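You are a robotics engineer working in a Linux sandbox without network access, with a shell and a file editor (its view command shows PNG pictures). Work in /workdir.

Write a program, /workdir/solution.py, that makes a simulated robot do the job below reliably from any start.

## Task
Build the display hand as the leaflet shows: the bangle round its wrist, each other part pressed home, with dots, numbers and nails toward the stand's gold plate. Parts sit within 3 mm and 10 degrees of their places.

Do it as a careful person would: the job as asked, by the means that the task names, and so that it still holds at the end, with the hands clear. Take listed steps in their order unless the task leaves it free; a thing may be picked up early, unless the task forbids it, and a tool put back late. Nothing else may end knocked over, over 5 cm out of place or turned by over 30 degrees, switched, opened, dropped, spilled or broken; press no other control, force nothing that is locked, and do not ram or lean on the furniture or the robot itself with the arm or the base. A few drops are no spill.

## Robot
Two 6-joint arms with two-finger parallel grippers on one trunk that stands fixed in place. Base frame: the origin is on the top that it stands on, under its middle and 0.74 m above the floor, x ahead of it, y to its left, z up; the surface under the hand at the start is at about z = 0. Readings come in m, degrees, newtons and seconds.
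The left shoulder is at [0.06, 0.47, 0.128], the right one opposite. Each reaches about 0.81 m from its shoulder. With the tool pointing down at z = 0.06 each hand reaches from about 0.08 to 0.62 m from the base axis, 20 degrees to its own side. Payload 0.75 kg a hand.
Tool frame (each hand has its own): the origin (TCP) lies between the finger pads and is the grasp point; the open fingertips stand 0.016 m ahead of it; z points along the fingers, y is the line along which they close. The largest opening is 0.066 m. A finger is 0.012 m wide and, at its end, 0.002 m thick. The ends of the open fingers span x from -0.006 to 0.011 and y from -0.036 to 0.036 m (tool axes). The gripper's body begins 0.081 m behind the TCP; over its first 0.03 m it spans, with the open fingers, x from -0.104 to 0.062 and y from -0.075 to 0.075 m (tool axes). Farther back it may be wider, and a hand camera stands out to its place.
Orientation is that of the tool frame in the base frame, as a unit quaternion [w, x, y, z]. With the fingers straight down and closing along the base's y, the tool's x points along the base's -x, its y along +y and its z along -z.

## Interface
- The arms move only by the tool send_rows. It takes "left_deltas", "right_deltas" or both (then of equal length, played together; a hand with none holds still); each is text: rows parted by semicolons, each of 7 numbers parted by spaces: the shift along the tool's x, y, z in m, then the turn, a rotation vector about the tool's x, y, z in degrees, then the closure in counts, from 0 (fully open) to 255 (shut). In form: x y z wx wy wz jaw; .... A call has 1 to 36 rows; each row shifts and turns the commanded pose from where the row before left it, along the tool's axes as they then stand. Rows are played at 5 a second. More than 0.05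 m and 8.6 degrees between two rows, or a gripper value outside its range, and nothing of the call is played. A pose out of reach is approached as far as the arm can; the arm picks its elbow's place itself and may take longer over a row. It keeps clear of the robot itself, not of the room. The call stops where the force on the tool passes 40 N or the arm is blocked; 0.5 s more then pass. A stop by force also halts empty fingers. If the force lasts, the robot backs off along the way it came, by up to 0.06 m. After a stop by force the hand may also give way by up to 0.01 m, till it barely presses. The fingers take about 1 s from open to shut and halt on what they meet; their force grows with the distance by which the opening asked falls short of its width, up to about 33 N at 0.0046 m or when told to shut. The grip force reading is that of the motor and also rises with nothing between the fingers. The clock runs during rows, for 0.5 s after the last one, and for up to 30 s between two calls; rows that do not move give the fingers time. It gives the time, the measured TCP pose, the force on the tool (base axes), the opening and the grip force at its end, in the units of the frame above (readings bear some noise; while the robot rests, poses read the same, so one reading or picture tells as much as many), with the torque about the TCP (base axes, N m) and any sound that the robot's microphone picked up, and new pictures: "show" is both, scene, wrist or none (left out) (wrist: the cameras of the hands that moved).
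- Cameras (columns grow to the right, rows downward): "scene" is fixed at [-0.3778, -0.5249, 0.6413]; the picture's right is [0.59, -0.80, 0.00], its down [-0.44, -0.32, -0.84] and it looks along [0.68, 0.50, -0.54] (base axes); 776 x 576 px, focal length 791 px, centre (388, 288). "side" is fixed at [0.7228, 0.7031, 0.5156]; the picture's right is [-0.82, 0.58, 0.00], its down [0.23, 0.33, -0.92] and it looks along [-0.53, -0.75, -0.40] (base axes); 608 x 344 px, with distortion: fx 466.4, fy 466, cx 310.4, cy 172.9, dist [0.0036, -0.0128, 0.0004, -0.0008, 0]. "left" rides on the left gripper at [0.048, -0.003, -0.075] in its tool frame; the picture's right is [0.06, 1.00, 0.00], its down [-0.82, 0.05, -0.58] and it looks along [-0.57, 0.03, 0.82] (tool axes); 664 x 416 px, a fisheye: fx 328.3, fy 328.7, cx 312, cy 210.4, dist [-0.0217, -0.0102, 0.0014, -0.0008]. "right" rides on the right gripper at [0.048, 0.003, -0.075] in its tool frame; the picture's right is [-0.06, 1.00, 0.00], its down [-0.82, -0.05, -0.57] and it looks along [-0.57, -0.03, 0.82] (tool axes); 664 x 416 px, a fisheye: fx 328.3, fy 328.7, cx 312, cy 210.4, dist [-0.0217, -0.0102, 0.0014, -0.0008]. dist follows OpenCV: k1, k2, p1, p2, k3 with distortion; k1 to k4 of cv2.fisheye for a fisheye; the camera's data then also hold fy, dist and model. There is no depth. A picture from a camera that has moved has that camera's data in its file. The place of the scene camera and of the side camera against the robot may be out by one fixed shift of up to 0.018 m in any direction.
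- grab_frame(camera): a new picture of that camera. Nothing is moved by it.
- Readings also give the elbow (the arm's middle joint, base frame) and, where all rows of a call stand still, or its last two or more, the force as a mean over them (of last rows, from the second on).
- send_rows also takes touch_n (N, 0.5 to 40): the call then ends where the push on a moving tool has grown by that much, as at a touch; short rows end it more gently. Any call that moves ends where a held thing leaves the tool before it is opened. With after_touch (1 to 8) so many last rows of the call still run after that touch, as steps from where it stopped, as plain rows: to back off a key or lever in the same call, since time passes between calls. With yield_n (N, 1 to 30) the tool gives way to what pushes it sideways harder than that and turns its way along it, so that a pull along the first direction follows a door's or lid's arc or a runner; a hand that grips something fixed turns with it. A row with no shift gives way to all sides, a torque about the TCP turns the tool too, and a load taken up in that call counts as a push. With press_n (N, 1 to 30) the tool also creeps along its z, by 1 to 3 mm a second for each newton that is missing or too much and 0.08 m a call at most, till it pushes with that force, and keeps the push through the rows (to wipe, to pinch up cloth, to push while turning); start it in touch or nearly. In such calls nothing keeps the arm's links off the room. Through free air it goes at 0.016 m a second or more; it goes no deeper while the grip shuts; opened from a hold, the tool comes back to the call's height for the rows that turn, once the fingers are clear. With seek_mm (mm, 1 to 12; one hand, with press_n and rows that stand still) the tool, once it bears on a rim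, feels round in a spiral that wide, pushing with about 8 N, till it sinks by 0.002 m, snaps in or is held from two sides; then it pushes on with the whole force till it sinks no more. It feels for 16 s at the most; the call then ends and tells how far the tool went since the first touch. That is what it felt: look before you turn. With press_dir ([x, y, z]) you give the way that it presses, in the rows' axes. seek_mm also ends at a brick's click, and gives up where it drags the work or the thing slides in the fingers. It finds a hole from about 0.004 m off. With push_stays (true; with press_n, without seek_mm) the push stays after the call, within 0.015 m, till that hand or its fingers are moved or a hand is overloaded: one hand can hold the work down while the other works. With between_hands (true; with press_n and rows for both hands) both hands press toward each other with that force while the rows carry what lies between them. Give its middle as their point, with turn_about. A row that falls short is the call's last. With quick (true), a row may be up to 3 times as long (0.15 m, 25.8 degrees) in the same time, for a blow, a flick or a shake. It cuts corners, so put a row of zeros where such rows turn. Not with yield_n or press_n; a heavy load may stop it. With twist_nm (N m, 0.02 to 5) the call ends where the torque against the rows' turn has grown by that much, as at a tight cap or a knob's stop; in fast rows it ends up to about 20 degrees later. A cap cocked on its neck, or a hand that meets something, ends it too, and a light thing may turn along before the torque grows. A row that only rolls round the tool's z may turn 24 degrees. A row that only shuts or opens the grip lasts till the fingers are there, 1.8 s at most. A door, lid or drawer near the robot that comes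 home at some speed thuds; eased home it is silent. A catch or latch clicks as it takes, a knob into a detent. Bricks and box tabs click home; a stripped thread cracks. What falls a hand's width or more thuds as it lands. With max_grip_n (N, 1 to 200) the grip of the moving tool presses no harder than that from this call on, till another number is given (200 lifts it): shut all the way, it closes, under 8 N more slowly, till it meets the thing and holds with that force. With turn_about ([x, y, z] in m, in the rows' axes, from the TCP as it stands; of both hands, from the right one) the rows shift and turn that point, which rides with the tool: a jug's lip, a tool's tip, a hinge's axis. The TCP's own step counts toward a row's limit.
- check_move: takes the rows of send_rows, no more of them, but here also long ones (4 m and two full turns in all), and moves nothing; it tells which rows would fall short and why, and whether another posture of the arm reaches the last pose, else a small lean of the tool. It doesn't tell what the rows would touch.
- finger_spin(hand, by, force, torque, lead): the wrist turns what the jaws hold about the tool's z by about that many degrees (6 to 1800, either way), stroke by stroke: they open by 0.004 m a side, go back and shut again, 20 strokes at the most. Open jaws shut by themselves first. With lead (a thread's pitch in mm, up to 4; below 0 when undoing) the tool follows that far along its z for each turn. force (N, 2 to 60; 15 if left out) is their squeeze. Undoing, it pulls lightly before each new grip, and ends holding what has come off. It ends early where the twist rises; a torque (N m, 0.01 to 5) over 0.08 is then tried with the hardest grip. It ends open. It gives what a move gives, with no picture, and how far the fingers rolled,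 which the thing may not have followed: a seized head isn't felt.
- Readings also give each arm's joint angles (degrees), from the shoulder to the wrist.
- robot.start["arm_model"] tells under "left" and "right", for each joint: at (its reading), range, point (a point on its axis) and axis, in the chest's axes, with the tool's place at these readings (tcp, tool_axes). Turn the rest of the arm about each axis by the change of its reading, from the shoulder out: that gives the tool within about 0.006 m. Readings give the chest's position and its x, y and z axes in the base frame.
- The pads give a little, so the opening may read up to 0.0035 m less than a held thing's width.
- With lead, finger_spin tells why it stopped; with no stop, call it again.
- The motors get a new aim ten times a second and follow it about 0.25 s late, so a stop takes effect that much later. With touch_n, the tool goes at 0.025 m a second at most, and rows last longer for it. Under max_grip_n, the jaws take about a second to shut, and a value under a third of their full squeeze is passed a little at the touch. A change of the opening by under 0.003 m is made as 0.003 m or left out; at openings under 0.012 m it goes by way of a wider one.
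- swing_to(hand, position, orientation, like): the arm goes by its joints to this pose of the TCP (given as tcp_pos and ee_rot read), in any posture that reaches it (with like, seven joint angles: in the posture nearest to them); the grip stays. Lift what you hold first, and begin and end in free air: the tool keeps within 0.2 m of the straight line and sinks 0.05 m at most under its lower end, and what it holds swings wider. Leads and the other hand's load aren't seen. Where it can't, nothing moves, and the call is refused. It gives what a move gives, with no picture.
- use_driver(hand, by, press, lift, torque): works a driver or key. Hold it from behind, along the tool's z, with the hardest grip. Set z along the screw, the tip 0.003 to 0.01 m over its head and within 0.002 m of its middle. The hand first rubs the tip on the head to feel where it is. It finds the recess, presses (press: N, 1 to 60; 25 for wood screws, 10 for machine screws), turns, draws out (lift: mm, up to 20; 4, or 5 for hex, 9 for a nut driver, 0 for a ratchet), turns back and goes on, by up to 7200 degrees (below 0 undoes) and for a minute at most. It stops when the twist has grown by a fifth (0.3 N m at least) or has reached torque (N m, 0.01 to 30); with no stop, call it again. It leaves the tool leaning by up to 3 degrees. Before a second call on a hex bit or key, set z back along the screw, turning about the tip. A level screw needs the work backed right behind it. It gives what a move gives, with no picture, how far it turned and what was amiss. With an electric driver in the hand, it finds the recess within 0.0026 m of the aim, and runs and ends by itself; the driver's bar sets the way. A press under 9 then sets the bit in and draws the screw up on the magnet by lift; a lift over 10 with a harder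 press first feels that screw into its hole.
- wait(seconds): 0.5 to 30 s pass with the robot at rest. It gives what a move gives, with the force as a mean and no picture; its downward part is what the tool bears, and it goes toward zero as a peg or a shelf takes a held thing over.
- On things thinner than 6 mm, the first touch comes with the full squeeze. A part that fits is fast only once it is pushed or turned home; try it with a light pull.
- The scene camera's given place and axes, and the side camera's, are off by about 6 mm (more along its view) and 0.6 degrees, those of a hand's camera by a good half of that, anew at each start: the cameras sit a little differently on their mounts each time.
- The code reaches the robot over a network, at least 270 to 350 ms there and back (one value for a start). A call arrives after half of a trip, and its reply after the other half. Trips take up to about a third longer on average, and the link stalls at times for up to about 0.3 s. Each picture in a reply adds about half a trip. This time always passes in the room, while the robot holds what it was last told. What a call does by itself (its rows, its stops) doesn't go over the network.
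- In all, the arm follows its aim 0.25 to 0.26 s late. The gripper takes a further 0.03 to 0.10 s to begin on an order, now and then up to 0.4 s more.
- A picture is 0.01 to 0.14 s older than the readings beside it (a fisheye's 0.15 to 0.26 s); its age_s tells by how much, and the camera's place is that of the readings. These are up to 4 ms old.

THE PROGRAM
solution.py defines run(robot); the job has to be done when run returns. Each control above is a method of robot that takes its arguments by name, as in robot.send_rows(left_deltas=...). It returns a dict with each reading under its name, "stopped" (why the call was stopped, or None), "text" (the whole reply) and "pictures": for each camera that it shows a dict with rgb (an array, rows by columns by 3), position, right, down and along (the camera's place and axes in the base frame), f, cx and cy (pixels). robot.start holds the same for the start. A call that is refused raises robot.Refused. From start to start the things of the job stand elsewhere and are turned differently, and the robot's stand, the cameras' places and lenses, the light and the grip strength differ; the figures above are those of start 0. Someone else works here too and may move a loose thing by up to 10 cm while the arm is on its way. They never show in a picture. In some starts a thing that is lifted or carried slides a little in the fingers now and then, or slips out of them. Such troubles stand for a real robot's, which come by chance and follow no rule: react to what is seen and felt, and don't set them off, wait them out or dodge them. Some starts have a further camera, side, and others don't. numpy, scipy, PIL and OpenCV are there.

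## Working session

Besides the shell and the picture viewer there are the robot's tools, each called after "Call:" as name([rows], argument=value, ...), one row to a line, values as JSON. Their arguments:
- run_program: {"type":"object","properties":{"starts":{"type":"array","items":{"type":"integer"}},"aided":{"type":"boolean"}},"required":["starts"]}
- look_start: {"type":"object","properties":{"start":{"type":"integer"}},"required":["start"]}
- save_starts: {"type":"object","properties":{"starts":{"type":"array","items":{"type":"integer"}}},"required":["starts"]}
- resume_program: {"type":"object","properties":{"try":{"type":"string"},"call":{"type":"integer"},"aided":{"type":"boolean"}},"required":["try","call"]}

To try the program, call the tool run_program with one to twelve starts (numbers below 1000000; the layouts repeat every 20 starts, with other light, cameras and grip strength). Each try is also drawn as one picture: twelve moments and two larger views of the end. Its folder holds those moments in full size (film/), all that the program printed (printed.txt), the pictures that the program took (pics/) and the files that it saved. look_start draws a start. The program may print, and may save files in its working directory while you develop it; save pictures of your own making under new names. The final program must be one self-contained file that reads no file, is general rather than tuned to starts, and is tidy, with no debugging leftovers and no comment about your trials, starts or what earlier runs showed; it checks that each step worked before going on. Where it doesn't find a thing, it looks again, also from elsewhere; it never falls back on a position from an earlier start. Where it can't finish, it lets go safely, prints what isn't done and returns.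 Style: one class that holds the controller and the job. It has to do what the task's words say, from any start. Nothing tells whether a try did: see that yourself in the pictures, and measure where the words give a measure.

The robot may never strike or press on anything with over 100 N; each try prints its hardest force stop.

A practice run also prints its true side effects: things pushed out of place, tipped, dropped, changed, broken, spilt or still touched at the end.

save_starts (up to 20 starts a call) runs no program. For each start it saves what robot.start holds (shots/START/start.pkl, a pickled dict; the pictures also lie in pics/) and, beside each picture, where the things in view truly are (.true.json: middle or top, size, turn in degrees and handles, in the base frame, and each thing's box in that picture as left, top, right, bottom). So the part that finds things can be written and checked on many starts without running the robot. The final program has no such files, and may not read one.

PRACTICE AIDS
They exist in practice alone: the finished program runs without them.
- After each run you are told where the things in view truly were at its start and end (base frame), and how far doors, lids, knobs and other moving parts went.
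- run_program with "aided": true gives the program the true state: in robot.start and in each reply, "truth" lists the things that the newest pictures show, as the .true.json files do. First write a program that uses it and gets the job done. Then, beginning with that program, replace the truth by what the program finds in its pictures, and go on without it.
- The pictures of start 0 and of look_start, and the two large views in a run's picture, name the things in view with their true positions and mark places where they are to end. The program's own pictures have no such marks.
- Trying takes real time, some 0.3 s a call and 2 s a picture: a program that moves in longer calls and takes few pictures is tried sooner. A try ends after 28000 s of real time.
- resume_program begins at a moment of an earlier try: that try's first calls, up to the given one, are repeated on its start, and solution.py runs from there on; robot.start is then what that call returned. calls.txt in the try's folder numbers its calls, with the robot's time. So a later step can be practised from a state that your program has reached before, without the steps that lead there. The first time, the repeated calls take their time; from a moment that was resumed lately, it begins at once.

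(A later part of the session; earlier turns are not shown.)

```bash
cd /workdir && sed -n 301,600p src/e_core.py
```

```text
            reply = self.robot.send_rows(**{arm.hand + "_deltas": "; ".join(rows[first:first + 36])},
                                         **options)
            self.take_in(reply)
            if reply["stopped"]:
                return False
        return True

    def drive(self, path):
        """Follows a path of joint angles through free air. Each command leads its joint by what
        friction and weight take from it, and that lead is learned from long moves."""
        arm = self.arm
        lead = np.clip((arm.asked - arm.joints) / heft(arm.chain, arm.joints), arm.falling, arm.rising)
        last, run, commands = arm.joints, np.zeros(6), []
        for joints in path:
            step = (joints - last) * (np.abs(joints - last) > 0.015 * DEG)
            last, run = last + step, run * (run * step >= 0) + step
            lead = np.select([run > 0, run < 0], [arm.rising, arm.falling], lead)
            commands.append(joints + lead * heft(arm.chain, joints))
        self.play(commands)
        self.dbg_lag(run)  #dbg
        lag = (arm.asked - arm.joints) / heft(arm.chain, arm.joints)
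        for known, side in ((arm.rising, 1), (arm.falling, -1)) if arm.anchored else ():
            known += (side * run > 2 * DEG) * 0.3 * np.clip(lag - known, -0.6 * DEG, 0.6 * DEG)

    def play(self, commands):
        if not self.send(list(commands) + [commands[-1]]):
            raise RuntimeError("the hand met something")

    def eased(self, start, end):
        """Shares of a move from rest to rest, one for each row."""
        step = step_to(start, end)
        rows = 1 + int(1.5 * max(np.linalg.norm(step[:3]) / 0.012, np.linalg.norm(step[3:]) / (7 * DEG)))
        return (1 - np.cos(np.linspace(0, np.pi, rows + 1)[1:])) / 2

    def line(self, poses):
        """Joint angles that take the jaws in straight lines through poses."""
        joints, start, path = self.arm.joints, self.pose(self.arm.jaws), []
        for end in poses:
            for share in self.eased(start, end):
                joints = self.joints_for(self.arm, moved(start, share * step_to(start, end)), joints)
                if joints is None:
                    raise RuntimeError("a move leads out of reach")
                path.append(joints)
            start = end
        return path

    def go(self, *poses):
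        self.drive(self.line(poses))

    def altered(self, command, motion):
        """A joint command after a rigid motion of the jaws in the room."""
        command = self.joints_for(self.arm, motion @ self.jaws_at(self.arm, command), command)
        if command is None:
            raise RuntimeError("a move leads out of reach")
        return command

    def dip(self, command):
        """Rises over a command and comes down on it. The joints stick and slip by millimetres, but
        when they always come from the same side they always stop equally far from their command."""
        outward = self.pose(self.arm.jaws)[:3, 3] - self.arm.chain.shoulder[:3, 3]
        axes = np.array([UP, unit(np.cross(UP, outward))]) * MM
        self.play([self.altered(command, frame(shift @ axes)) for shift in np.array(
            [(5, 0), (10, 3), (10, 5), (10, 5), (7.5, 3), (5, 1), (2.5, 0), (0, 0)])])

    def settle(self, name, goal, within):
        """After a dip, dips again till a frame that rides on the jaws has stopped at a pose. The
        shoulder sticks most, so the last millimetres are made up by leaning the wrist a little."""
        for _ in range(8):
            pose = self.pose(name)
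            miss, turn = goal[:3, 3] - pose[:3, 3], pose[:3, :3] @ step_to(pose, goal)[3:]
            self.note('  miss', name, miss / MM, turn / DEG)  #dbg
            level = abs(miss[2]) < 2.5 * MM
            if np.hypot(*miss[:2]) < within and level and np.abs(turn).max() < 1.3 * DEG:
                return
            shift = miss * (0.85, 0.85, 0 if level else 0.7)
            lever = pose[:3, 3] - apply(self.pose(self.arm.jaws), WRIST)
            lean = np.cross(lever, shift * (1, 1, 0)) / (lever @ lever)
            motion = frame(pose[:3, 3] + shift, lean if np.abs(turn - lean).max() < DEG else turn)
            self.dip(self.altered(self.arm.asked, motion @ frame(-pose[:3, 3])))

    def sink(self, name, level, pace):
        """Goes on down after a dip till a frame has reached a height or is held up."""
        arm, stalls = self.arm, 0
        for _ in range(30):
            height = self.pose(name)[2, 3]
            if height < level + 1 * MM or stalls > (1.7 * pace if arm.force[2] < 14 else 0) or self.snapped:
                return
            step = np.clip(0.6 * (height - level), 1.3 * MM, pace)
            self.play([self.altered(arm.asked, frame(-UP * step * share)) for share in (0.5, 1)])
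            stalls = stalls + step if height - self.pose(name)[2, 3] < 0.25 * step else 0

    def bend(self, arm, joints, point):
        """What the joint commands must lead by for each newton of push straight down at a point."""
        tool, rates = forward(arm.chain, joints + arm.bias)
        tool = self.nodes[arm.hand + " base"].pose @ tool
        spot = inverse(tool) @ frame(point)
        return -(adjoint(inverse(spot)) @ rates)[2] / STIFFNESS

    def push(self, name, goal, hopeless):
        """Presses a part down, harder and harder till it snaps home, then eases off. Pushed aslant it
        would jam, so the wrist leans against any drift of the jaws."""
        arm, force = self.arm, 0
        aim = apply(self.pose(arm.jaws), PINCH) + (goal - self.pose(name))[:3, 3] / 2
        for count in range(15):
            wrist, pinch = apply(self.pose(arm.jaws), [WRIST, PINCH])
            lever, miss = pinch - wrist, (aim - pinch) * (1, 1, 0)
            if self.snapped or force > 40 or np.linalg.norm(miss) > 4 * MM or count and hopeless():
                break
            more = 4.5 * (np.linalg.norm(miss) < 1.3 * MM)
            force += more
            command = self.altered(arm.asked, frame(wrist, np.cross(lever, miss) / (lever @ lever))
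                                   @ frame(-wrist)) + more * self.bend(arm, arm.joints, pinch)
            if not self.send([(arm.asked + command) / 2, command, command]):
                break
            self.note('  push', step_to(self.seat(name), self.pose(name)) / U, 'F', arm.force, 'w %.1f' % (arm.width / MM), force, 'off %.1f' % (np.hypot(*(aim - apply(self.pose(arm.jaws), PINCH))[:2]) / MM))  #dbg
        if arm.anchored:
            self.play(np.linspace(arm.asked, self.relaxed(), 4)[1:])

    def grip(self, opening):
        arm = self.arm
        arm.opening = opening
        self.send([arm.asked])

    # ------------------------------------------------------------ keeping clear

    def obstacles(self, without=None):
        """Points on the robot's trunk and on all parts; a lost one counts where it was last seen."""
        self.last_seen.update({name: self.pose(name) for name in self.known()})
        return np.concatenate([TRUNK] + [apply(pose, self.parts[name].shape.cloud)
                                         for name, pose in self.last_seen.items() if name != without])

    def beyond(self, points):
        """How far points lie outside the space over the work, where other things may stand."""
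        (x, y, z), (ahead, left, right) = np.transpose(points), self.bounds
        aside = np.maximum(y - left, -y - right)
        return np.max([np.minimum(x - z / 3 - ahead, 0.28 - z), 0 * z,
                       np.min([aside, 0.08 + 0.7 * aside - z, 0.17 - z], 0)], 0)

    def stake_out(self):
        """Notes where the parts were set out. The work reaches a little past those places."""
        for name in self.known():
            if self.nodes[name].parent is None and name not in self.strayed:
                self.homes[name] = self.pose(name)
                x, y, _ = apply(self.homes[name], self.parts[name].shape.cloud).T
                self.bounds = np.maximum(self.bounds, np.max([x, y, -y], 1) + 0.055)

    def bulk(self, width, name=None, held=None):
        """The convex bodies that move with the jaws, each with its pose on them."""
        bodies = [(hull, np.eye(4)) for hull in gripper_hulls(width)]
        if name:
            bodies += [(hull, held) for _, hull in self.parts[name].shape.hulls]
        return bodies

    def load_of(self, width):
        """The same for the hand as it is: with what it holds, or else with the jaws at a width."""
        if self.load is None:
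            return self.bulk(width)
        return self.bulk(self.move.width, self.load, self.pose(self.load, self.arm.jaws))

    def way_out(self, arm, pose, bulk, cloud):
        """Poses that lead the jaws in straight lines from this one into free air; None if none do.
        Straight up is best, but a deep slot is rather left sideways."""
        joints = self.reaches(arm, pose)
        if joints is None:
            return None
        least = min(clearance(pose, bulk, cloud) - 1 * MM, 2.5 * MM)
        homeward = arm.chain.shoulder[:3, 3] - pose[:3, 3]
        around = sorted(unit(np.array([(np.cos(a), np.sin(a), 0.3) for a in np.arange(24) * np.pi / 12])),
                        key=lambda way: -way @ homeward)

        def run(start, way, longest, floor, points):
            for distance in np.arange(4, longest + 1, 4) * MM:
                there = shifted(start, way * distance)
                room = clearance(there, bulk, points)
                if room < floor:
                    return None
                if room >= ROOM:
                    return there if self.reaches(arm, there, joints) is not None else None

        there = run(pose, UP, 52, least, cloud)
        if there is not None:
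            return [there]
        starts = list(takewhile(
            lambda start: clearance(start, bulk, cloud) >= least and self.reaches(arm, start, joints) is not None,
            (shifted(pose, UP * rise * MM) for rise in range(0, 60, 4))))
        taller = np.r_[cloud, cloud + UP * 4 * MM]  # going sideways, the arm may sag
        for start in starts[3::3] + starts[:1]:
            for floor in (max(clearance(start, bulk, taller) - 0.5 * MM, least), least):
                for way in around + [UP, -pose[:3, 2]]:
                    there = run(start, way, 96, floor, taller)
                    if there is not None:
                        return [start, there]
        return None

    def wriggle(self, pose, wanted):
        """Poses that lead on from this one, each by the small move that gains the jaws most room."""
        arm, random, way = self.arm, np.random.default_rng(0), [pose]
        bulk, cloud = self.load_of(arm.opening), self.obstacles(self.load)
        while len(way) < 20 and clearance(way[-1], bulk, cloud) < wanted:
            steps = unit(random.normal(size=(60, 6))) * ([6 * MM] * 3 + [3 * DEG] * 3)
            options = [moved(way[-1], step) for step in steps]
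            way.append(max([option for option in options if self.reaches(arm, option) is not None],
                           key=lambda option: clearance(option, bulk, cloud) + 0.3 * option[2, 3],
                           default=way[-1]))
        return way

    def outside(self, pose):
        """The way out from a pose for the jaws as they are."""
        arm = self.arm
        way = self.way_out(arm, pose, self.load_of(arm.opening), self.obstacles(self.load))
        return way or self.wriggle(pose, ROOM)

    def travel(self, goal):
        """Moves through free air to a pose of the jaws, round whatever stands between."""
        arm = self.arm
        if not arm.anchored:
            self.anchor(self.relaxed())
        bulk, cloud = self.load_of(max(arm.width, arm.opening)), self.obstacles(self.load)
        ends = [(self.pose(arm.jaws), arm.joints), (goal, self.reaches(arm, goal))]
        if ends[1][1] is None:
            raise RuntimeError("a place is out of reach")
        least = min([clearance(pose, bulk, cloud) for pose, _ in ends] + [ROOM]) - 2 * MM
        outmost = max(self.beyond(apply(pose, EXTREMES)).max() for pose, _ in ends)
        detours = []
        for pose, joints in ends:
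            home = unit((arm.chain.shoulder[:3, 3] - pose[:3, 3]) * (1, 1, 0))
            axes = np.array([home, np.cross(UP, home), UP]) * MM
            stops = [self.reaches(arm, shifted(pose, shift @ axes), joints) for shift in np.array([
                (0, 0, 30), (0, 0, 70), (0, 0, 130), (60, 0, 30), (110, 0, 70), (30, 80, 20),
                (30, -80, 20), (100, 100, 30), (100, -100, 30)])]
            detours.append([joints] + [stop for stop in stops if stop is not None])
        routes = [(arm.joints, first, second, ends[1][1]) for first, second in product(*detours)]
        routes.sort(key=lambda route: np.linalg.norm(np.diff(route, axis=0)[:, :3], axis=1).sum())
        free = {}

        def passes(joints, spare):
            pose = self.jaws_at(arm, joints)
            return (self.beyond(apply(pose, EXTREMES)).max() < outmost + 10 * MM
                    and clearance(pose, bulk, cloud) >= least + spare and forearm_clears(arm.chain, joints, cloud))

        def leg_is_free(leg, start, end, spare):
            key = (leg, start.tobytes(), end.tobytes())
            if key not in free:
                steps = 2 + int(np.abs((end - start) * (1, 1, 1, 0.4, 0.4, 0.2)).max() / (1.2 * DEG))
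                free[key] = all(passes(start + share * (end - start), 4 * spare * min(share, 1 - share, 0.25))
                                for share in np.linspace(0, 1, steps))
            return free[key]

        for route in routes:
            legs = list(zip(route, route[1:]))
            spare = min(15 * MM, np.abs(route[2] - route[1])[:3].max() * 0.03)
            if all(leg_is_free(k, *legs[k], spare * (k == 1)) for k in (0, 2, 1)):
                break
        else:
            raise RuntimeError("no free way")
        path = []
        for start, end in legs:
            if np.any(start != end):
                rows = 2 + int((2.5 if outmost or self.load else 1.4) * np.abs((end - start) / (5, 6, 7, 8, 8, 8)).max() / DEG)
                path += [start + (end - start) * (1 - np.cos(a)) / 2
                         for a in np.linspace(0, np.pi, rows + 1)[1:]]
        self.drive(path)
        self.anchor(arm.asked)

    def withdraw(self):
        self.go(*self.outside(self.pose(self.arm.jaws)))

    def park(self):
        self.travel(frame((0.25, 0.31 * self.arm.side, 0.22)) @ pointing(-30 * self.arm.side * DEG))

    def use(self, arm):
        """Lets an arm work, once the other one is out of its way. It takes its bearings on the stand."""
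        if arm is not self.arm:
            self.park()
            self.arm = arm
            if "stand" in self.found:
                self.vantage(self.pose("stand")[:3, 3] + UP * 58 * MM, 0.3, 30, -55 * arm.side * DEG)
```

```bash
cd /workdir && cat src/f_find.py src/f_iplan.py
```

```text
    # ------------------------------------------------------------ finding

    def vantage(self, point, distance, slope, azimuth):
        """Takes the camera to see a point from about that far, off the vertical and from that side."""
        arm = self.arm
        bulk, cloud = self.load_of(OPENING), self.obstacles(self.load)
        mount = self.pose(arm.camera, arm.jaws)[:3, 3]
        for less, turn, back in sorted(product((0, 12, 24), (0, 20, -20, 40, -40, 65, -65), (0, 40, 80)),
                                       key=lambda o: 2 * o[0] + abs(o[1]) + o[2] / 2):
            sight = pointing(azimuth + turn * DEG, (slope - less) * DEG)
            jaws = sight @ frame(turn=(0, 17 * DEG, 0))
            jaws[:3, 3] = point - (distance + back * MM) * sight[:3, 2] - jaws[:3, :3] @ mount
            if (self.beyond(apply(jaws, EXTREMES)).max() <= max(0, self.beyond(point) - 0.04)
                    and self.reaches(arm, jaws) is not None and clearance(jaws, bulk, cloud) > 2 * ROOM):
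                self.travel(jaws)
                self.note('vantage', arm.hand, point / MM, distance, slope - less, '%.0f' % (azimuth / DEG + turn), back)  #dbg
                if self.load is None and arm.opening < OPENING:
                    self.grip(OPENING)
                self.look()
                return arm.view
        return None

    def unexplained(self, view):
        """A view with the known parts left out, but for those that another may lie on or in."""
        hidden = view.hidden.copy()
        for name in set(self.known()) - {"stand", "bangle"}:
            pixels = project(view, apply(self.pose(name, view.camera), self.parts[name].shape.cloud))
            cv2.fillConvexPoly(hidden, cv2.convexHull(pixels.round().astype(np.int32)), 1)
        return Record(**{**vars(view), "hidden": hidden})

    def candidates(self, view, name, centre, radius):
        """Where a part may be in a picture: each place with its fit and a score."""
        part, camera, options = self.parts[name], self.pose(view.camera), []
        fallen = name in self.strayed and name != "stand"
        level = (1.5, 0.3, 0.3) if not fallen else (12, 12, 12) if name == "bangle" else (3, 4, 4)
        rests = rests_of(part, fallen)
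        if name in DIGITS and name in self.homes:
            rests = [upright(0, 0, part.floor, yaw_of(self.homes[name]))]
        count = 7 if name in DIGITS else 12 if fallen else 3
        for pose in scan(self.unexplained(view), camera, part, rests, centre, radius, count):
            roll = doubt(0, 0, 0, 0, 0, 25 * (part.kind == "nail" and not stands(pose)))
            for aside, turn in ((3, 10), (1, 6)):
                self.place(name, None, pose, levelled(pose, doubt(aside, aside, *level, turn)) + roll)
                fit = self.fitted(view, name)
                if fit is None or fit.quality < 0.45:
                    break
                pose = camera @ fit.pose
                if not fallen:
                    pose = upright(*pose[:2, 3], part.floor, yaw_of(pose))
            else:
                colour = colouring(view, part, apply(fit.pose, part.spots)[:, None])[0]
                options.append(Record(name=name, fit=fit, pose=pose, score=fit.quality * min(1, colour + 0.3),
                                      spread=levelled(pose, doubt(30, 30, *level, 10)) + roll))
        return options

    def empty(self, pose):
        """True if more than once nothing could be had there."""
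        return sum(apart(pose, miss) < 14 * MM for miss in self.misses) > 1

    def discover(self, view, names, centre, radius, least):
        """Gives each part its own place among those in a picture. Returns the parts that got one."""
        taken = [self.pose(name) for name in self.known() if name not in self.built + ["stand"]]
        places, best = [], {}
        for name in names:
            for option in self.candidates(view, name, centre, radius):
                leaflet = name in self.homes and option.pose[0, 3] > self.bounds[0] + 0.035
                if (option.score > 0.4 and not leaflet and not self.empty(option.pose)
                        and all(apart(option.pose, other) > 14 * MM for other in taken)):
                    if all(apart(option.pose, other) > 16 * MM for other in places):
                        places.append(option.pose)
                    key = names.index(name), np.argmin([apart(option.pose, other) for other in places])
                    best[key] = max(option, best.get(key, option), key=lambda o: o.score)
        scores = np.zeros((len(names), len(places)))
        for key, option in best.items():
            scores[key] = option.score
        self.note('  scores', [n[:3] for n in names], (scores * 100).astype(int).tolist())  #dbg
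        pairs = [key for key in zip(*linear_sum_assignment(-scores)) if scores[key] > least]
        chosen = [best[key] for key in pairs
                  if len(pairs) == len(names) or scores[key] == scores[:, key[1]].max()]
        for option in chosen:
            self.place(option.name, None, option.pose, option.spread)
            self.fuse(view.camera, option.name, option.fit)
            self.last_seen[option.name] = self.pose(option.name)
            self.dbg_fit(view, option.name, option.fit)  #dbg
        return [option.name for option in chosen]

    def line_up(self, view, names):
        """Small parts that were set out in a row all face across it, which tells their turn best.
        Returns the parts in groups that face alike."""
        kind = self.parts[names[0]].kind
        mates = [name for name in names + self.known() if self.parts[name].kind == kind
                 and self.nodes[name].parent is None and stands(self.pose(name))]
        spots = np.array([self.pose(name)[:2, 3] for name in mates])
        row = max([np.abs((spots - a) @ (unit(b - a)[::-1] * (1, -1))) < 2.5 * MM
                   for a, b in combinations(spots, 2)], key=np.sum, default=[])
        if np.sum(row) < 3:
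            return [[name] for name in names]
        mates = list(compress(mates, row))
        along = np.linalg.svd(spots[row] - spots[row].mean(0))[2][0]
        votes = sum(self.pose(name)[:2, 0] * (1 if name in names else 5) for name in mates)
        yaw, lined = np.arctan2(*(along * np.sign(along @ votes))[::-1]), []
        for name in mates:
            turn = wrapped(yaw - yaw_of(self.pose(name)))
            self.note('  row', name, '%.0f' % (turn / DEG))  #dbg
            alike = abs(wrapped(turn, np.pi)) < 25 * DEG if kind == "finger" else abs(turn) < 8 * DEG
            if alike or name not in self.strayed:
                self.spin(name, turn)
                self.loosen(name, doubt(1, 1, 0, 0, 0, 40))
                self.fuse(view.camera, name, Record(at=self.pose(name, view.camera), pull=np.zeros(6),
                                                    info=np.diag([0, 0, 0, 0, 0, 1 / DEG ** 2])))
                self.see(view, name)
                lined += [name] * (name in names)
        return [lined] * bool(lined) + [[name] for name in names if name not in lined]

    def turn_to_front(self, view, names):
        """Settles by their marks which way round parts stand that face alike. False if that stays open."""
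        if self.parts[names[0]].mark is None or not stands(self.pose(names[0])):
            return True
        front, back = (np.mean([
            marking(view, self.parts[name], self.pose(name, view.camera) @ upright(0, 0, 0, turn),
                    self.in_the_way(view, name)) for name in names]) for turn in (0, np.pi))
        if names == ["stand"] and "stand" in self.strayed:
            unturned = self.pose("stand")[:3, 0] @ self.strayed["stand"][:3, 0] > 0
            front, back = front + 0.7 * unturned, back + 0.7 * (not unturned)
        self.note('  marks', names, '%.1f %.1f' % (front, back))  #dbg
        for name in names if back > front else []:
            self.spin(name, np.pi)
        back, front = sorted([front, back])
        return front > max(1, 1.5 * back) or names == ["wrist"] and front == UNSURE and back < 0.15

    def inspect(self, names, glimpsed):
        """Looks at parts of one kind from near by, from side to side till all have shown their fronts."""
        centre = np.mean([self.last_seen[name][:3, 3] for name in glimpsed], 0)
        outward = centre - (self.arm.chain.shoulder[:3, 3] if names == ["stand"] else 0)
        azimuth = np.arctan2(outward[1], outward[0]) / (1 if names == ["stand"] else 3)
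        for turn in (0, 50, -50, 100, -100):
            view = self.vantage(centre + UP * 20 * MM, 0.22, 42, azimuth + turn * DEG)
            missing = [name for name in names if name not in self.found]
            seen = self.discover(view, missing, centre, 0.11, 0.6) if view else []
            for group in self.line_up(view, seen) if seen else []:
                if self.turn_to_front(view, group):
                    self.found.update(group)
            if len(self.found & set(names)) >= len(glimpsed):
                return

    def survey(self, spot, names):
        """Looks for parts round a spot on the table: from high up, then from near by."""
        if self.load is None and abs(spot[1]) > 0.08:
            self.use(self.arms["left" if spot[1] > 0 else "right"])
        outward = spot - self.arm.chain.shoulder[:3, 3]
        view = self.vantage(spot, 0.34, 22, np.arctan2(outward[1], outward[0] + 0.1))
        missing = [name for name in names if name not in self.found]
        glimpsed = self.discover(view, missing, spot, 0.17, 0.6 if names == ["stand"] else 0.49) if view else []
        for kind in dict.fromkeys(self.parts[name].kind for name in glimpsed):
            self.inspect(*([name for name in group if self.parts[name].kind == kind]
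                           for group in (missing, glimpsed)))
        self.stake_out()

    def sits(self, name):
        """True if a part that got lost over its seat turns out to have dropped onto it."""
        if (name == "stand" or name not in self.strayed or self.empty(self.seat(name))
                or apart(self.strayed[name], self.seat(name)) > self.parts[name].depth + 30 * MM):
            return False
        self.look()
        self.perch(name)
        fit = self.fitted(self.arm.view, name)
        self.dbg_fit(self.arm.view, name, fit)  #dbg
        if fit is not None and fit.count > 35 and fit.quality > 0.7:
            self.fuse(self.arm.camera, name, fit)
            self.found.add(name)
        return name in self.found

    def fellows(self, name):
        return [other for other, part in self.parts.items() if part.side == self.parts[name].side]

    def locate(self, name):
        """Searches the table for a part, first where it is likely. True once it is found."""
        side = self.parts[name].side
        likely = self.last_seen.get(name, upright(0.23 + 0.04 * abs(side), 0.25 * side, 0))
        likely = np.clip(likely[:3, 3], (0.1, -1, 0), (self.bounds[0], 1, 0))
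        grid = np.array(list(product((0.15, 0.33), np.linspace(-0.36, 0.36, 5), [0])))
        for spot in [likely] + sorted(grid, key=lambda spot: np.linalg.norm(spot - likely)):
            if name in self.found or self.sits(name):
                break
            self.survey(spot, self.fellows(name))
        return name in self.found

    # ------------------------------------------------------------ planning

    def seat(self, name, above=0.0):
        part = self.parts[name]
        return self.pose(part.host) @ part.seat @ frame(UP * above)

    def free_rests(self, name):
        """Where a part may be set down: on a tray clear of its pegs, or on the table between the trays.
        A finger can only stand in its own hole."""
        if name in DIGITS:
            return [self.homes[name]]
        trays = np.array([home[:2, 3] for other, home in self.homes.items() if other != "stand"])
        size = np.linalg.norm(self.parts[name].shape.cloud[:, :2], axis=1).max()
        table = np.array(list(product(np.arange(0.12, self.bounds[0] - 0.03 - size, 0.03),
                                      self.homes["stand"][1, 3] + np.linspace(-0.09, 0.09, 5))))
        spots = [apply(self.homes[other], (0, 35 * MM * (other != "bangle"), 0)) for other in self.fellows(name)
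                 if other in self.homes and self.parts[other].kind in ("bangle", "nail")]
        spots += [np.r_[spot, 0] for spot in table[cdist(table, trays).min(1) > size + 60 * MM]]
        cloud = self.obstacles(name)[:, :2]
        return [upright(*spot, turn * DEG) for spot in spots if cdist([spot[:2]], cloud).min() > size + 12 * MM
                for turn in range(0, 360, 45)]

    def holds(self, name, pose):
        """All ways of holding a part that is at a pose, as moves that have no stops yet."""
        return [Record(arm=arm, grasp=grasp, width=width, cost=awkward + (arm is not self.arm), stops=[])
                for arm in self.arms.values() for awkward, grasp, width in grasps_of(self.parts[name], pose)]

    def risk(self, pose):
        """A cost for jaws that reach outside the work, or go where they have failed before."""
        near = [np.abs(step_to(pose, other) / ([0.02] * 3 + [0.4] * 3)).max() < 1 for other in self.shunned]
        return np.sum((self.beyond(apply(pose, EXTREMES)) / 0.025) ** 2) + 3 * sum(near)

    def via(self, name, moves, rests=None):
        """Adds a stop to those moves that reach it with room for the jaws: a rest, or else the seat."""
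        part, cloud, seated, kept = self.parts[name], self.obstacles(name), rests is None, []
        rise = part.depth + 2 * GAP if seated else LIFT
        for move, pose in product(moves, [self.seat(name)] if seated else rests):
            pose = leaning(part, pose, move.grasp)
            jaws = [shifted(pose, UP * height) @ move.grasp for height in (0, rise, rise + 12 * MM)]
            jaws += tipping(part, pose, move.grasp)
            joints = self.reaches(move.arm, jaws[1]) if pose[1, 3] * move.arm.side > -0.17 else None
            if joints is None or any(self.reaches(move.arm, there, joints) is None for there in jaws):
                continue
            bulk = self.bulk(move.width + 2 * SPARE[part.kind][seated])
            room = min(clearance(there, bulk, cloud) for there in jaws[:2] + jaws[3:])
            risk = self.risk(jaws[0])
            cost = strain(joints) + risk + max(0, 5 - room / MM) ** 2 / 4
            if not seated:
                cost += 1.5 * (apart(pose, self.pose("stand")) < 0.15)
            elif name != "bangle":
                cost += np.sum((30 * self.bend(move.arm, joints, pose[:3, 3]) / (5 * DEG)) ** 2)
            if room > 0.5 * MM and risk < 15 and forearm_clears(move.arm.chain, joints, cloud):
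                stop = Record(pose=pose, rise=rise, bulk=bulk, seated=seated)
                kept.append(Record(**{**vars(move), "cost": move.cost + cost, "stops": [stop] + move.stops}))
        return sorted(kept, key=lambda move: move.cost)

    def cheapest(self, name, moves):
        """The first of some moves with a way into free air from each of its stops, loaded and empty."""
        cloud, own = self.obstacles(name), self.parts[name].shape.cloud
        for move in moves[:60]:
            held = self.bulk(move.width, name, inverse(move.grasp))
            if all(self.way_out(move.arm, stop.pose @ move.grasp, stop.bulk, np.r_[cloud, apply(stop.pose, own)])
                   and self.way_out(move.arm, shifted(stop.pose, UP * stop.rise) @ move.grasp, held, cloud)
                   for stop in move.stops):
                return move
        return None

    def relay(self, name, poses, onward):
        """The best move that takes a part from one of its poses to where one of the onward moves begins."""
        relays = []
        for later in takewhile(lambda _: len(relays) < 4, onward[:60]):
            resting = self.via(name, self.holds(name, poses[0]), [later.stops[0].pose])
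            move = self.cheapest(name, self.via(name, resting, poses)[:5])
            if move and self.cheapest(name, [later]):
                relays.append((move.cost + later.cost, move))
        if relays: self.note('plan RELAY', np.array([r[0] for r in relays]))  #dbg
        return min(relays, key=lambda relay: relay[0])[1] if relays else None

    def righting(self, name, here, rests):
        """A move that stands a fallen part up anywhere, or else lays it where that can be done."""
        holds = self.holds(name, here)
        raising = self.via(name, [hold for hold in holds if self.via(name, [hold], [here])], rests)
        move = self.cheapest(name, self.via(name, raising[:60], [here]))
        if move:
            return move
        slanting = [hold for hold in holds if self.via(name, [hold], rests[:16])]
        lying = [upright(*rest[:2, 3], 0, yaw_of(rest)) @ upright(*-here[:2, 3], 0) @ here for rest in rests]
        return self.relay(name, [here], self.via(name, slanting, lying))

    def plan(self, name):
        """Chooses an arm and a grasp that take a part to its seat. If no good grasp reaches both, or
        the part has fallen over, the move only takes it to a rest."""
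        here, rests = self.pose(name), self.free_rests(name)
        turns = [here @ upright(0, 0, 0, turn * DEG) for turn in range(0, 360, 30 if name == "bangle" else 360)]
        seating = self.via(name, self.holds(name, np.eye(4)))
        move = self.cheapest(name, self.via(name, seating, turns)) if stands(here) else None
        if name not in DIGITS:
            worth = move.cost - 10 if move else np.inf
            good = (hold for hold in seating if hold.cost < worth and self.cheapest(name, [hold]))
            onward = [later for later in self.via(name, list(islice(good, 6)), rests) if later.cost < worth]
            move = self.relay(name, turns, onward) or move
        if not move and not stands(here):
            move = self.righting(name, here, rests)
        if not move:
            self.misses += [here] * (name in self.strayed)
            self.lose(name)
            raise RuntimeError("no grasp reaches both the part and its seat")
        self.note('plan', name, 'cost %.2f' % move.cost, 'risk %.1f %.1f' % tuple(self.risk(s.pose @ move.grasp) for s in move.stops), move.arm.hand, '' if move.stops[1].seated else 'TO %s up %.2f' % (move.stops[1].pose[:3, 3] / MM, move.stops[1].pose[2, 2]), 'at', move.grasp[:3, 3] / MM, 'z', move.grasp[:3, 2], 'y', move.grasp[:3, 1], 'q', self.reaches(move.arm, move.stops[1].pose @ move.grasp) / DEG)  #dbg
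        return move
```

```bash
cd /workdir && cat src/f_job.py src/g_main.py; cat dbg.py
```

```text
    # ------------------------------------------------------------ taking and carrying

    def approach(self, name, grasp):
        """Takes the empty jaws to a pose on a part, with one more look at it on the way."""
        jaws, over = self.arm.jaws, frame(UP * 9 * MM)
        self.snapped = False
        self.shunned.append(self.pose(name) @ grasp)
        way = inverse(self.pose(name)) @ self.outside(over @ self.pose(name) @ grasp)[::-1]
        self.travel(self.pose(name) @ way[0])
        self.look(name)
        self.stake_out()
        goal = self.pose(name) @ grasp
        self.go(*self.pose(name) @ way, over @ goal)
        self.dip(self.arm.asked)
        self.settle(jaws, over @ goal, 1 * MM)
        self.sink(jaws, goal[2, 3] - 1.2 * MM * (name == "bangle"), 6 * MM)
        self.note('  at', step_to(goal, self.pose(jaws)) / U, 'q', self.arm.joints / DEG)  #dbg
        if np.abs(step_to(self.pose(jaws), goal)[:3]).max() > (3 if stands(self.pose(name)) else 5.5) * MM:
            raise RuntimeError("the jaws do not get to it")
        self.shunned.pop()

    def take(self, name, grasp):
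        """Shuts the jaws on a part."""
        arm, width = self.arm, self.move.width
        arm.opening = width + 2 * SPARE[self.parts[name].kind][0]
        self.approach(name, grasp)
        self.grip(0.0)
        self.note('gripped', '%.1f' % (arm.width / MM), 'want %.1f' % (width / MM), 'F', arm.force, step_to(grasp, self.pose(arm.jaws, name)) / U)  #dbg
        if not -3.5 * MM < arm.width - width < 2.5 * MM:
            self.misses += [self.pose(name)] * (arm.width < 0.4 * width)
            self.lose(name)
            raise RuntimeError("the jaws missed it")
        held, rates = self.between(arm.jaws, name)
        unsure = np.diag([0, 0, 0, 0, 0, rates[5] @ self.cov @ rates[5]])
        held[1, 3] -= (held @ grasp @ frame(PINCH))[1, 3]
        self.load = name
        self.place(name, arm.jaws, held, unsure)
        self.loosen(name, self.in_jaws(name, doubt(0.7, 0.3, 0.9, 5 if name == "bangle" else 0.8, 1.5, 1)))

    def pick(self, name):
        self.move = self.plan(name)
        while self.move.arm is not self.arm:
            self.use(self.move.arm)
            self.move = self.plan(name)
        self.spin(name, yaw_of(inverse(self.pose(name)) @ self.move.stops[0].pose))
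        self.take(name, self.move.grasp)
        lifted = shifted(self.pose(self.arm.jaws), UP * LIFT)
        self.go(lifted, *self.outside(lifted))
        self.look()

    def target(self, goal):
        """The pose for the held part at a goal. The bangle keeps the slant it has in the jaws."""
        if self.load != "bangle":
            return goal
        slant, pinch = self.move.grasp @ self.pose(self.load, self.arm.jaws), apply(self.move.grasp, PINCH)
        return goal @ shifted(slant, pinch - apply(slant, pinch))

    def way_in(self, goal):
        """Poses that lead the jaws from free air to where the held part is at a goal."""
        there = self.target(goal) @ self.pose(self.arm.jaws, self.load)
        return self.outside(there)[::-1] + [there]

    def carry(self, goal):
        way = self.way_in(goal)
        self.note('  way', [(p[:3, 3] - way[-1][:3, 3]) / MM for p in way[:-1]])  #dbg
        self.travel(way[0])
        self.go(*way)

    def set_down(self, name, rest):
        """Stands the held part down gently and draws back. Where it then is has to be seen anew."""
        self.shunned.append(rest @ self.move.grasp)
        self.carry(shifted(rest, UP * (LIFT + GAP)))
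        self.shunned.pop()
        self.dip(self.arm.asked)
        self.settle(name, self.target(shifted(rest, UP * LIFT)), (0.55 if name in DIGITS else 2) * MM)
        self.sink(name, self.target(rest)[2, 3] - 6 * MM, 3 * MM)
        self.note('  down', step_to(self.target(rest), self.pose(name)) / U, 'F', self.arm.force)  #dbg
        if name in DIGITS and apart(self.pose(name), rest) > 6 * MM:
            raise RuntimeError("it does not go back into its tray")
        for pose in tipping(self.parts[name], rest, self.pose(self.arm.jaws, name)):
            self.go(pose)
        self.lose(name)
        self.grip(self.move.width + 2 * SPARE[self.parts[name].kind][0])
        self.withdraw()

    def put_back(self, name):
        hold = Record(arm=self.arm, grasp=self.move.grasp, width=self.move.width, cost=0, stops=[])
        move = self.cheapest(name, self.via(name, [hold], self.free_rests(name)))
        if move is None:
            raise RuntimeError("there is no place to set it down")
        self.set_down(name, move.stops[0].pose)

    def showing_pose(self, name, entry):
        """A pose near the entry from which the camera sees much of the held part and of its host."""
        arm, host = self.arm, self.parts[name].host
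        bulk, cloud = self.load_of(0), self.obstacles(name)
        mount, held = (self.pose(key, arm.jaws) for key in (arm.camera, name))

        def worth(pose):
            if self.reaches(arm, pose) is None or clearance(pose, bulk, cloud) < ROOM:
                return -1
            back = inverse(pose @ mount)
            scene = {key: (self.parts[key].shape, back @ self.pose(key)) for key in ["stand"] + self.built}
            scene[name] = (self.parts[name].shape, back @ pose @ held)
            return np.prod([10 + len(outline(arm.view, *scene[key], [scene[other] for other in scene
                                                                     if other != key]).cue)
                            for key in (name, host)])

        return max([entry] + [shifted(entry, (0.03 * np.cos(a), 0.03 * np.sin(a), 0.005))
                              for a in np.arange(8) * np.pi / 4], key=worth)

    def check_hold(self):
        """Looks at the work and at the held part, which may both have shifted. True unless it is askew."""
        self.loosen("stand", doubt(0.4, 0.4, 0, 0, 0, 0.3))
        return self.load not in self.look("stand")

    def bring(self, name):
        """Takes the held part to hover over its seat, with a good look at both on the way."""
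        height = self.parts[name].depth + 2 * GAP
        self.travel(self.showing_pose(name, self.way_in(self.seat(name, height))[0]))
        self.check_hold()
        self.carry(self.seat(name, height))

    # ------------------------------------------------------------ fitting

    def proud(self, name):
        """How far a part stands off its seat."""
        return (inverse(self.seat(name)) @ self.pose(name))[2, 3]

    def insert(self, name):
        """Sets a hovering part gently onto its seat and pushes. From a rim it lifts and aims anew."""
        arm, part = self.arm, self.parts[name]
        hovering, entered = arm.asked, max(part.depth - 4.5 * MM, 6.6 * MM)
        spacing = np.array([2.2, 1.5] if name == "palm" else [1.2, 1.2]) * MM
        for count, (x, y, turn) in enumerate(AIMS):
            if count in (1, 4, 7):
                self.withdraw()
                self.bring(name)
                hovering = arm.asked
            self.dip(hovering)
            if not self.check_hold() and count and part.kind == "nail":
                break
            goal = self.seat(name, part.depth + GAP) @ upright(*spacing * (x, y), 0, turn * DEG)
            self.settle(name, goal, 0.55 * MM)
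            self.dbg_truth(name)  #dbg
            hovering = arm.asked
            self.sink(name, self.seat(name)[2, 3], 3 * MM)
            aside = np.hypot(*step_to(goal, self.pose(name))[:2])
            self.note('  sunk', step_to(self.seat(name), self.pose(name)) / U, 'F', arm.force)  #dbg
            if not self.snapped: self.dbg_truth(name)  #dbg
            if self.snapped or aside < 1.1 * MM or self.proud(name) < entered:
                limit = entered if count < 2 else max(entered, part.depth - 2.2 * MM)
                self.push(name, goal, lambda: not -2.5 * MM < self.proud(name) < limit)
            if not self.snapped and self.proud(name) < entered:
                askew = name in self.look() and part.kind == "nail"
                self.dbg_truth(name, False)  #dbg
                if not askew and self.proud(name) < (3.5 * MM if part.kind == "nail" else entered):
                    return
            if self.snapped:
                return
            self.dip(hovering)
        self.shunned.append(self.seat(name) @ self.move.grasp)
        raise RuntimeError("it does not go onto its seat")

    def lower(self, name):
        """Threads the hovering bangle over the wrist and sets it down on the stand."""
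        self.dip(self.arm.asked)
        self.check_hold()
        for start, end in ((self.parts[name].depth + GAP, 46 * MM), (46 * MM, 0.5 * MM)):
            self.settle(name, self.target(self.seat(name, start)), 1 * MM)
            self.sink(name, self.target(self.seat(name, end))[2, 3], 6 * MM)
        self.note('  sunk', step_to(self.target(self.seat(name)), self.pose(name)) / U, 'F', self.arm.force)  #dbg
        if self.pose(name)[2, 3] > self.target(self.seat(name, 20 * MM))[2, 3]:
            raise RuntimeError("it does not go over the wrist")

    def perch(self, name):
        """Enters a part as let go on its seat, where it sits loosely unless it has snapped."""
        part = self.parts[name]
        if name == "bangle":
            self.place(name, part.host, part.seat, doubt(1.5, 3, 0.7, 1, 1, 1))
        elif self.snapped:
            self.place(name, part.host, part.seat, doubt(0.3, 0.3, 0.4, 0.5, 0.5, 1.5))
        else:
            self.place(name, part.host, shifted(part.seat, UP * 3 * MM), doubt(0.7, 0.7, 2.5, 3, 3, 3))

    def release(self, name):
        """Lets go of a part on its seat, draws back and looks how it sits."""
        part, pose, cloud = self.parts[name], self.pose(self.arm.jaws), self.obstacles()
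        self.load = None
        self.grip(max(part.width + 2 * (SPARE[part.kind][1] + np.array([0, 1, 2, 3.5]) * MM),
                      key=lambda width: clearance(pose, self.bulk(width), cloud)))
        self.perch(name)
        self.loosen("stand", doubt(1.5, 1.5, 0, 0, 0, 1.5))
        self.withdraw()
        self.look("stand")
        self.note('seated', name, step_to(self.seat(name), self.pose(name)) / U, self.snapped)  #dbg

    def reach_down(self, name, height, azimuths):
        """Sets the jaws' tips on a part's axis, at a height on it, as upright as they reach."""
        arm = self.arm
        bulk, cloud = self.bulk(arm.opening), self.obstacles(name)
        for tilt, azimuth in product((0, 6, 12, 19, 26), azimuths):
            grasp = frame(UP * height) @ pointing(azimuth * DEG, tilt * DEG) @ frame(-TIPS)
            pose = self.pose(name) @ grasp
            joints = self.reaches(arm, shifted(pose, UP * 20 * MM))
            if joints is not None and joints[2] > 35 * DEG and self.way_out(arm, pose, bulk, cloud):
                return self.approach(name, grasp)
        raise RuntimeError("its top is out of reach")

    def centre(self, name):
        """Spreads the jaws inside the bangle till it lies evenly round the wrist."""
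        for within in (1.1 * MM, 1.6 * MM, 2 * MM):
            self.note('  bangle at', step_to(self.seat(name), self.pose(name)) / U)  #dbg
            if np.all(np.abs(step_to(self.seat(name), self.pose(name))[1:3]) < (within, 2 * MM)):
                return
            self.arm.opening = 45 * MM
            self.reach_down("wrist", 5 * MM, (0, 180))
            self.grip(51 * MM)
            self.grip(45 * MM)
            self.perch(name)
            self.loosen("stand", doubt(1, 1, 0, 0, 0, 1))
            self.withdraw()
            self.look(name)

    def tamp(self, name):
        """Presses again on a part that has not snapped: on its top, or a nail with a new, higher grip.
        If that won't do, it is to be taken off."""
        part, jaws = self.parts[name], self.arm.jaws
        if part.kind == "nail":
            self.take(name, shifted(self.move.grasp, UP * 6 * MM))
            self.push(name, self.pose(name), lambda: self.proud(name) < -6 * MM)
            self.release(name)
        else:
            self.arm.opening, top = 0.0, part.shape.cloud[:, 2].max()
            self.reach_down(name, top + 2 * MM, range(0, 360, 30))
            self.sink(jaws, self.pose(jaws)[2, 3] - 10 * MM, 3 * MM)
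            self.push(name, self.pose(name), lambda: self.pose(jaws, name)[2, 3] < top + 10 * MM)
            self.withdraw()
        if not self.snapped:
            self.hang(name, None)
            self.strayed[name] = self.pose(name)
            raise RuntimeError("it has not snapped home")
        self.perch(name)

    # ------------------------------------------------------------ the whole job

    def back_off(self):
        """Lets go of what is fast or was missed, and takes the hand into free air."""
        if self.load and self.snapped:
            self.release(self.load)
        if self.load is None and self.arm.opening == 0:
            self.grip(self.arm.width + 8 * MM)
        self.withdraw()
        self.go(*self.wriggle(self.pose(self.arm.jaws), 2 * ROOM))

    def advance(self, name, attempt):
        """Takes a part on from wherever it now is. True once it is home."""
        if "stand" not in self.homes:
            self.use(self.arms["left"])
        if not self.locate("stand"):
            raise RuntimeError("the stand is nowhere to be seen")
        if self.load and (name not in DIGITS or attempt % 3 == 0):
            self.put_back(name)
        for other in self.fellows(name) if attempt == 0 else [name]:
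            self.locate(other)
        if name not in self.found:
            raise RuntimeError("it is nowhere to be seen")
        if self.nodes[name].parent is None:
            self.pick(name)
            if not self.move.stops[1].seated:
                self.set_down(name, self.move.stops[1].pose)
                return False
        if self.load:
            self.bring(name)
            (self.lower if name == "bangle" else self.insert)(name)
            self.release(name)
        self.use(self.move.arm)
        if name == "bangle":
            self.centre(name)
        elif not self.snapped:
            self.tamp(name)
        self.built.append(name)
        return True

    def clear_away(self, attempt):
        """Sets down what the hand may still hold and takes it away from the work."""
        if self.load:
            self.back_off()
            self.put_back(self.load)
        self.park()
        return True

    def persist(self, label, step):
        """Repeats a step till it is done. After a mishap the hand backs off first."""
        for attempt in range(12):
            try:
                self.note('=====', label, attempt)  #dbg
                if attempt:
                    self.back_off()
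                if step(attempt):
                    return True
            except (RuntimeError, self.robot.Refused) as trouble:
                print(f"{label}: {trouble}")
                self.note('TROUBLE', label, trouble)  #dbg
        return False

    def build(self):
        steps = list(self.parts)[1:]
        for name in steps:
            if not self.persist(name, partial(self.advance, name)):
                print("Not fitted:", ", ".join(steps[len(self.built):]))
                break
        self.persist("clearing away", self.clear_away)


def run(robot):
    Builder(robot).build()
from prog import *
import prog
TN={'hand stand':'stand','jade bangle':'bangle','wrist piece':'wrist','palm piece':'palm','thumb piece':'thumb','index finger piece':'index','middle finger piece':'middle','ring finger piece':'ring','little finger piece':'little','red nail tip':'thumb nail','pink nail tip':'index nail','gold nail tip':'middle nail','purple nail tip':'ring nail','teal nail tip':'little nail'}
def truth_pose(t):
    n=TN[t['name']]; off=(0,0.95,0) if n=='stand' else (11.5,0,0) if n=='palm' else (0,0.64,0) if 'nail' in n else (0,0,11) if n in DIGITS else (0,0,0)
    return upright(*t['centre'][:2],t['foot_top_z'][0],t['yaw']*DEG)@frame(np.array(off)*MM)
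def overlay(v,rgb,fits,k=2):
    im=cv2.resize(rgb[:,:,::-1],None,fx=k,fy=k,interpolation=cv2.INTER_CUBIC)
    cs,_=cv2.findContours(v.hidden,cv2.RETR_LIST,cv2.CHAIN_APPROX_NONE)
    cv2.polylines(im,[c*k for c in cs],True,(0,160,160),1)
    for shape,prior,f,others in fits:
        if f is None: continue
        for pose,col in((prior,(0,0,255)),(f.pose,(255,80,0) if f.quality>0.5 else (255,0,255))):
            e=outline(v,shape,pose,others,4.)
            for u in project(v,apply(pose,e.points)) if len(e.cue) else []:
                cv2.circle(im,tuple(np.round(((u+.5)*k-.5)*16).astype(int)),8 if k==1 else 12,col,-1,cv2.LINE_AA,4)
    return im
import pickle,time,traceback,os,sys
np.set_printoptions(precision=1,suppress=True,linewidth=200)
class Tap:
    def __init__(s,robot): s.robot=robot; s.start=robot.start; s.Refused=robot.Refused; s.log=[('start',{},robot.start)]; s.T={}; s.last=robot.start; s.grab(robot.start)
    def grab(s,r):
        for t in r.get('truth',[]):
            if t['name'] in TN: s.T[TN[t['name']]]=t
        if 'time' in r: s.last=r
    def __getattr__(s,k):
        def f(**a):
            try: r=getattr(s.robot,k)(**a)
            except s.Refused as e: s.log.append((k,a,{'refused':str(e)})); raise
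            s.log.append((k,a,r)); s.grab(r); return r
        return f
class Dbg(Builder):
    def __init__(s,robot,save=True,out=sys.stdout):
        s.lags=[]; s.shot=None; s.save=save; s.out=out; super().__init__(Tap(robot))
    def note(s,*a):
        s.flush(); print('[%d %.0f]'%(len(s.robot.log)-1,s.robot.last['time']),*a,file=s.out,flush=True)
    def dbg_text(s):
        t=s.robot.last['text'].split('\n'); return [l for l in t if not l.startswith(('time','left','right','chest','stops so far'))] or ''
    def dbg_view(s,view,picture):
        s.flush(); s.draw(); s.shot=(len(s.robot.log)-1,view,picture['rgb'],[],[])
    def dbg_fit(s,view,name,fit):
        if fit is None or s.shot is None: return
        pose=s.pose(name,view.camera); s.shot[3].append((s.parts[name].shape,pose,fit,s.in_the_way(view,name)))
        s.shot[4].append('%s %.2f/%d/%.1f'%(name[:3]+'N'*('nail' in name),fit.quality,fit.count,np.linalg.norm(step_to(pose,fit.pose)[:3])/MM))
    def flush(s):
        if s.shot and s.shot[4]: print('[%d] look'%s.shot[0],' '.join(s.shot[4]),file=s.out,flush=True); s.shot[4].clear()
    def draw(s):
        if s.shot and s.save: n,view,rgb,fits,txt=s.shot; cv2.imwrite('o%03d.jpg'%n,overlay(view,rgb,fits))
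    def dbg_truth(s,name,grab=True):
        if 'truth' not in s.robot.start or not name or name=='bangle': return
        if grab: s.robot.grab_frame(camera=s.arm.hand)
        T=s.robot.T; h=s.parts[name].host; e=step_to(s.seat(name),s.pose(name))/U
        if name in T and h in T:
            t=step_to(truth_pose(T[h])@s.parts[name].seat,truth_pose(T[name]))/U
            s.note('  TRUTH est',e,'true',t[[0,1,2,5]],'tilt',T[name].get('tilt'),T[h].get('tilt'),'estyaw-true %.1f %.1f'%tuple(wrapped(yaw_of(s.pose(n))-T[n]['yaw']*DEG)/DEG for n in(name,h)))
    def check_hold(s):
        r=Builder.check_hold(s); s.note('  held',step_to(s.held0,s.nodes[s.load].pose)/U,'' if r else 'ASKEW'); s.dbg_truth(s.load,False); return r
    def dbg_lag(s,run):
        a=s.arm; s.lags.append((a.hand,a.joints/DEG,run/DEG,(a.asked-a.joints)/DEG,a.rising/DEG,a.falling/DEG,s.load))
    def take(s,name,grasp):
        Builder.take(s,name,grasp); s.held0=s.nodes[name].pose.copy()
    def aid(s):
        for n in s.parts:
            if n in s.robot.T and n not in s.found: s.place(n,None,truth_pose(s.robot.T[n]),doubt(2,2,0.3,0.15,0.15,0.7)); s.found.add(n)
        s.stake_out()
def dev_run(robot,cls=Dbg):
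    b=cls(robot,out=open('notes.txt','w'))
    b.note(os.getcwd())
    try: b.build()
    except Exception: b.flush(); traceback.print_exc(file=sys.stdout)
    finally: b.flush(); b.draw(); pickle.dump(b.lags,open('lags.pkl','wb')); pickle.dump(b.robot.log,open('log.pkl','wb'))
```

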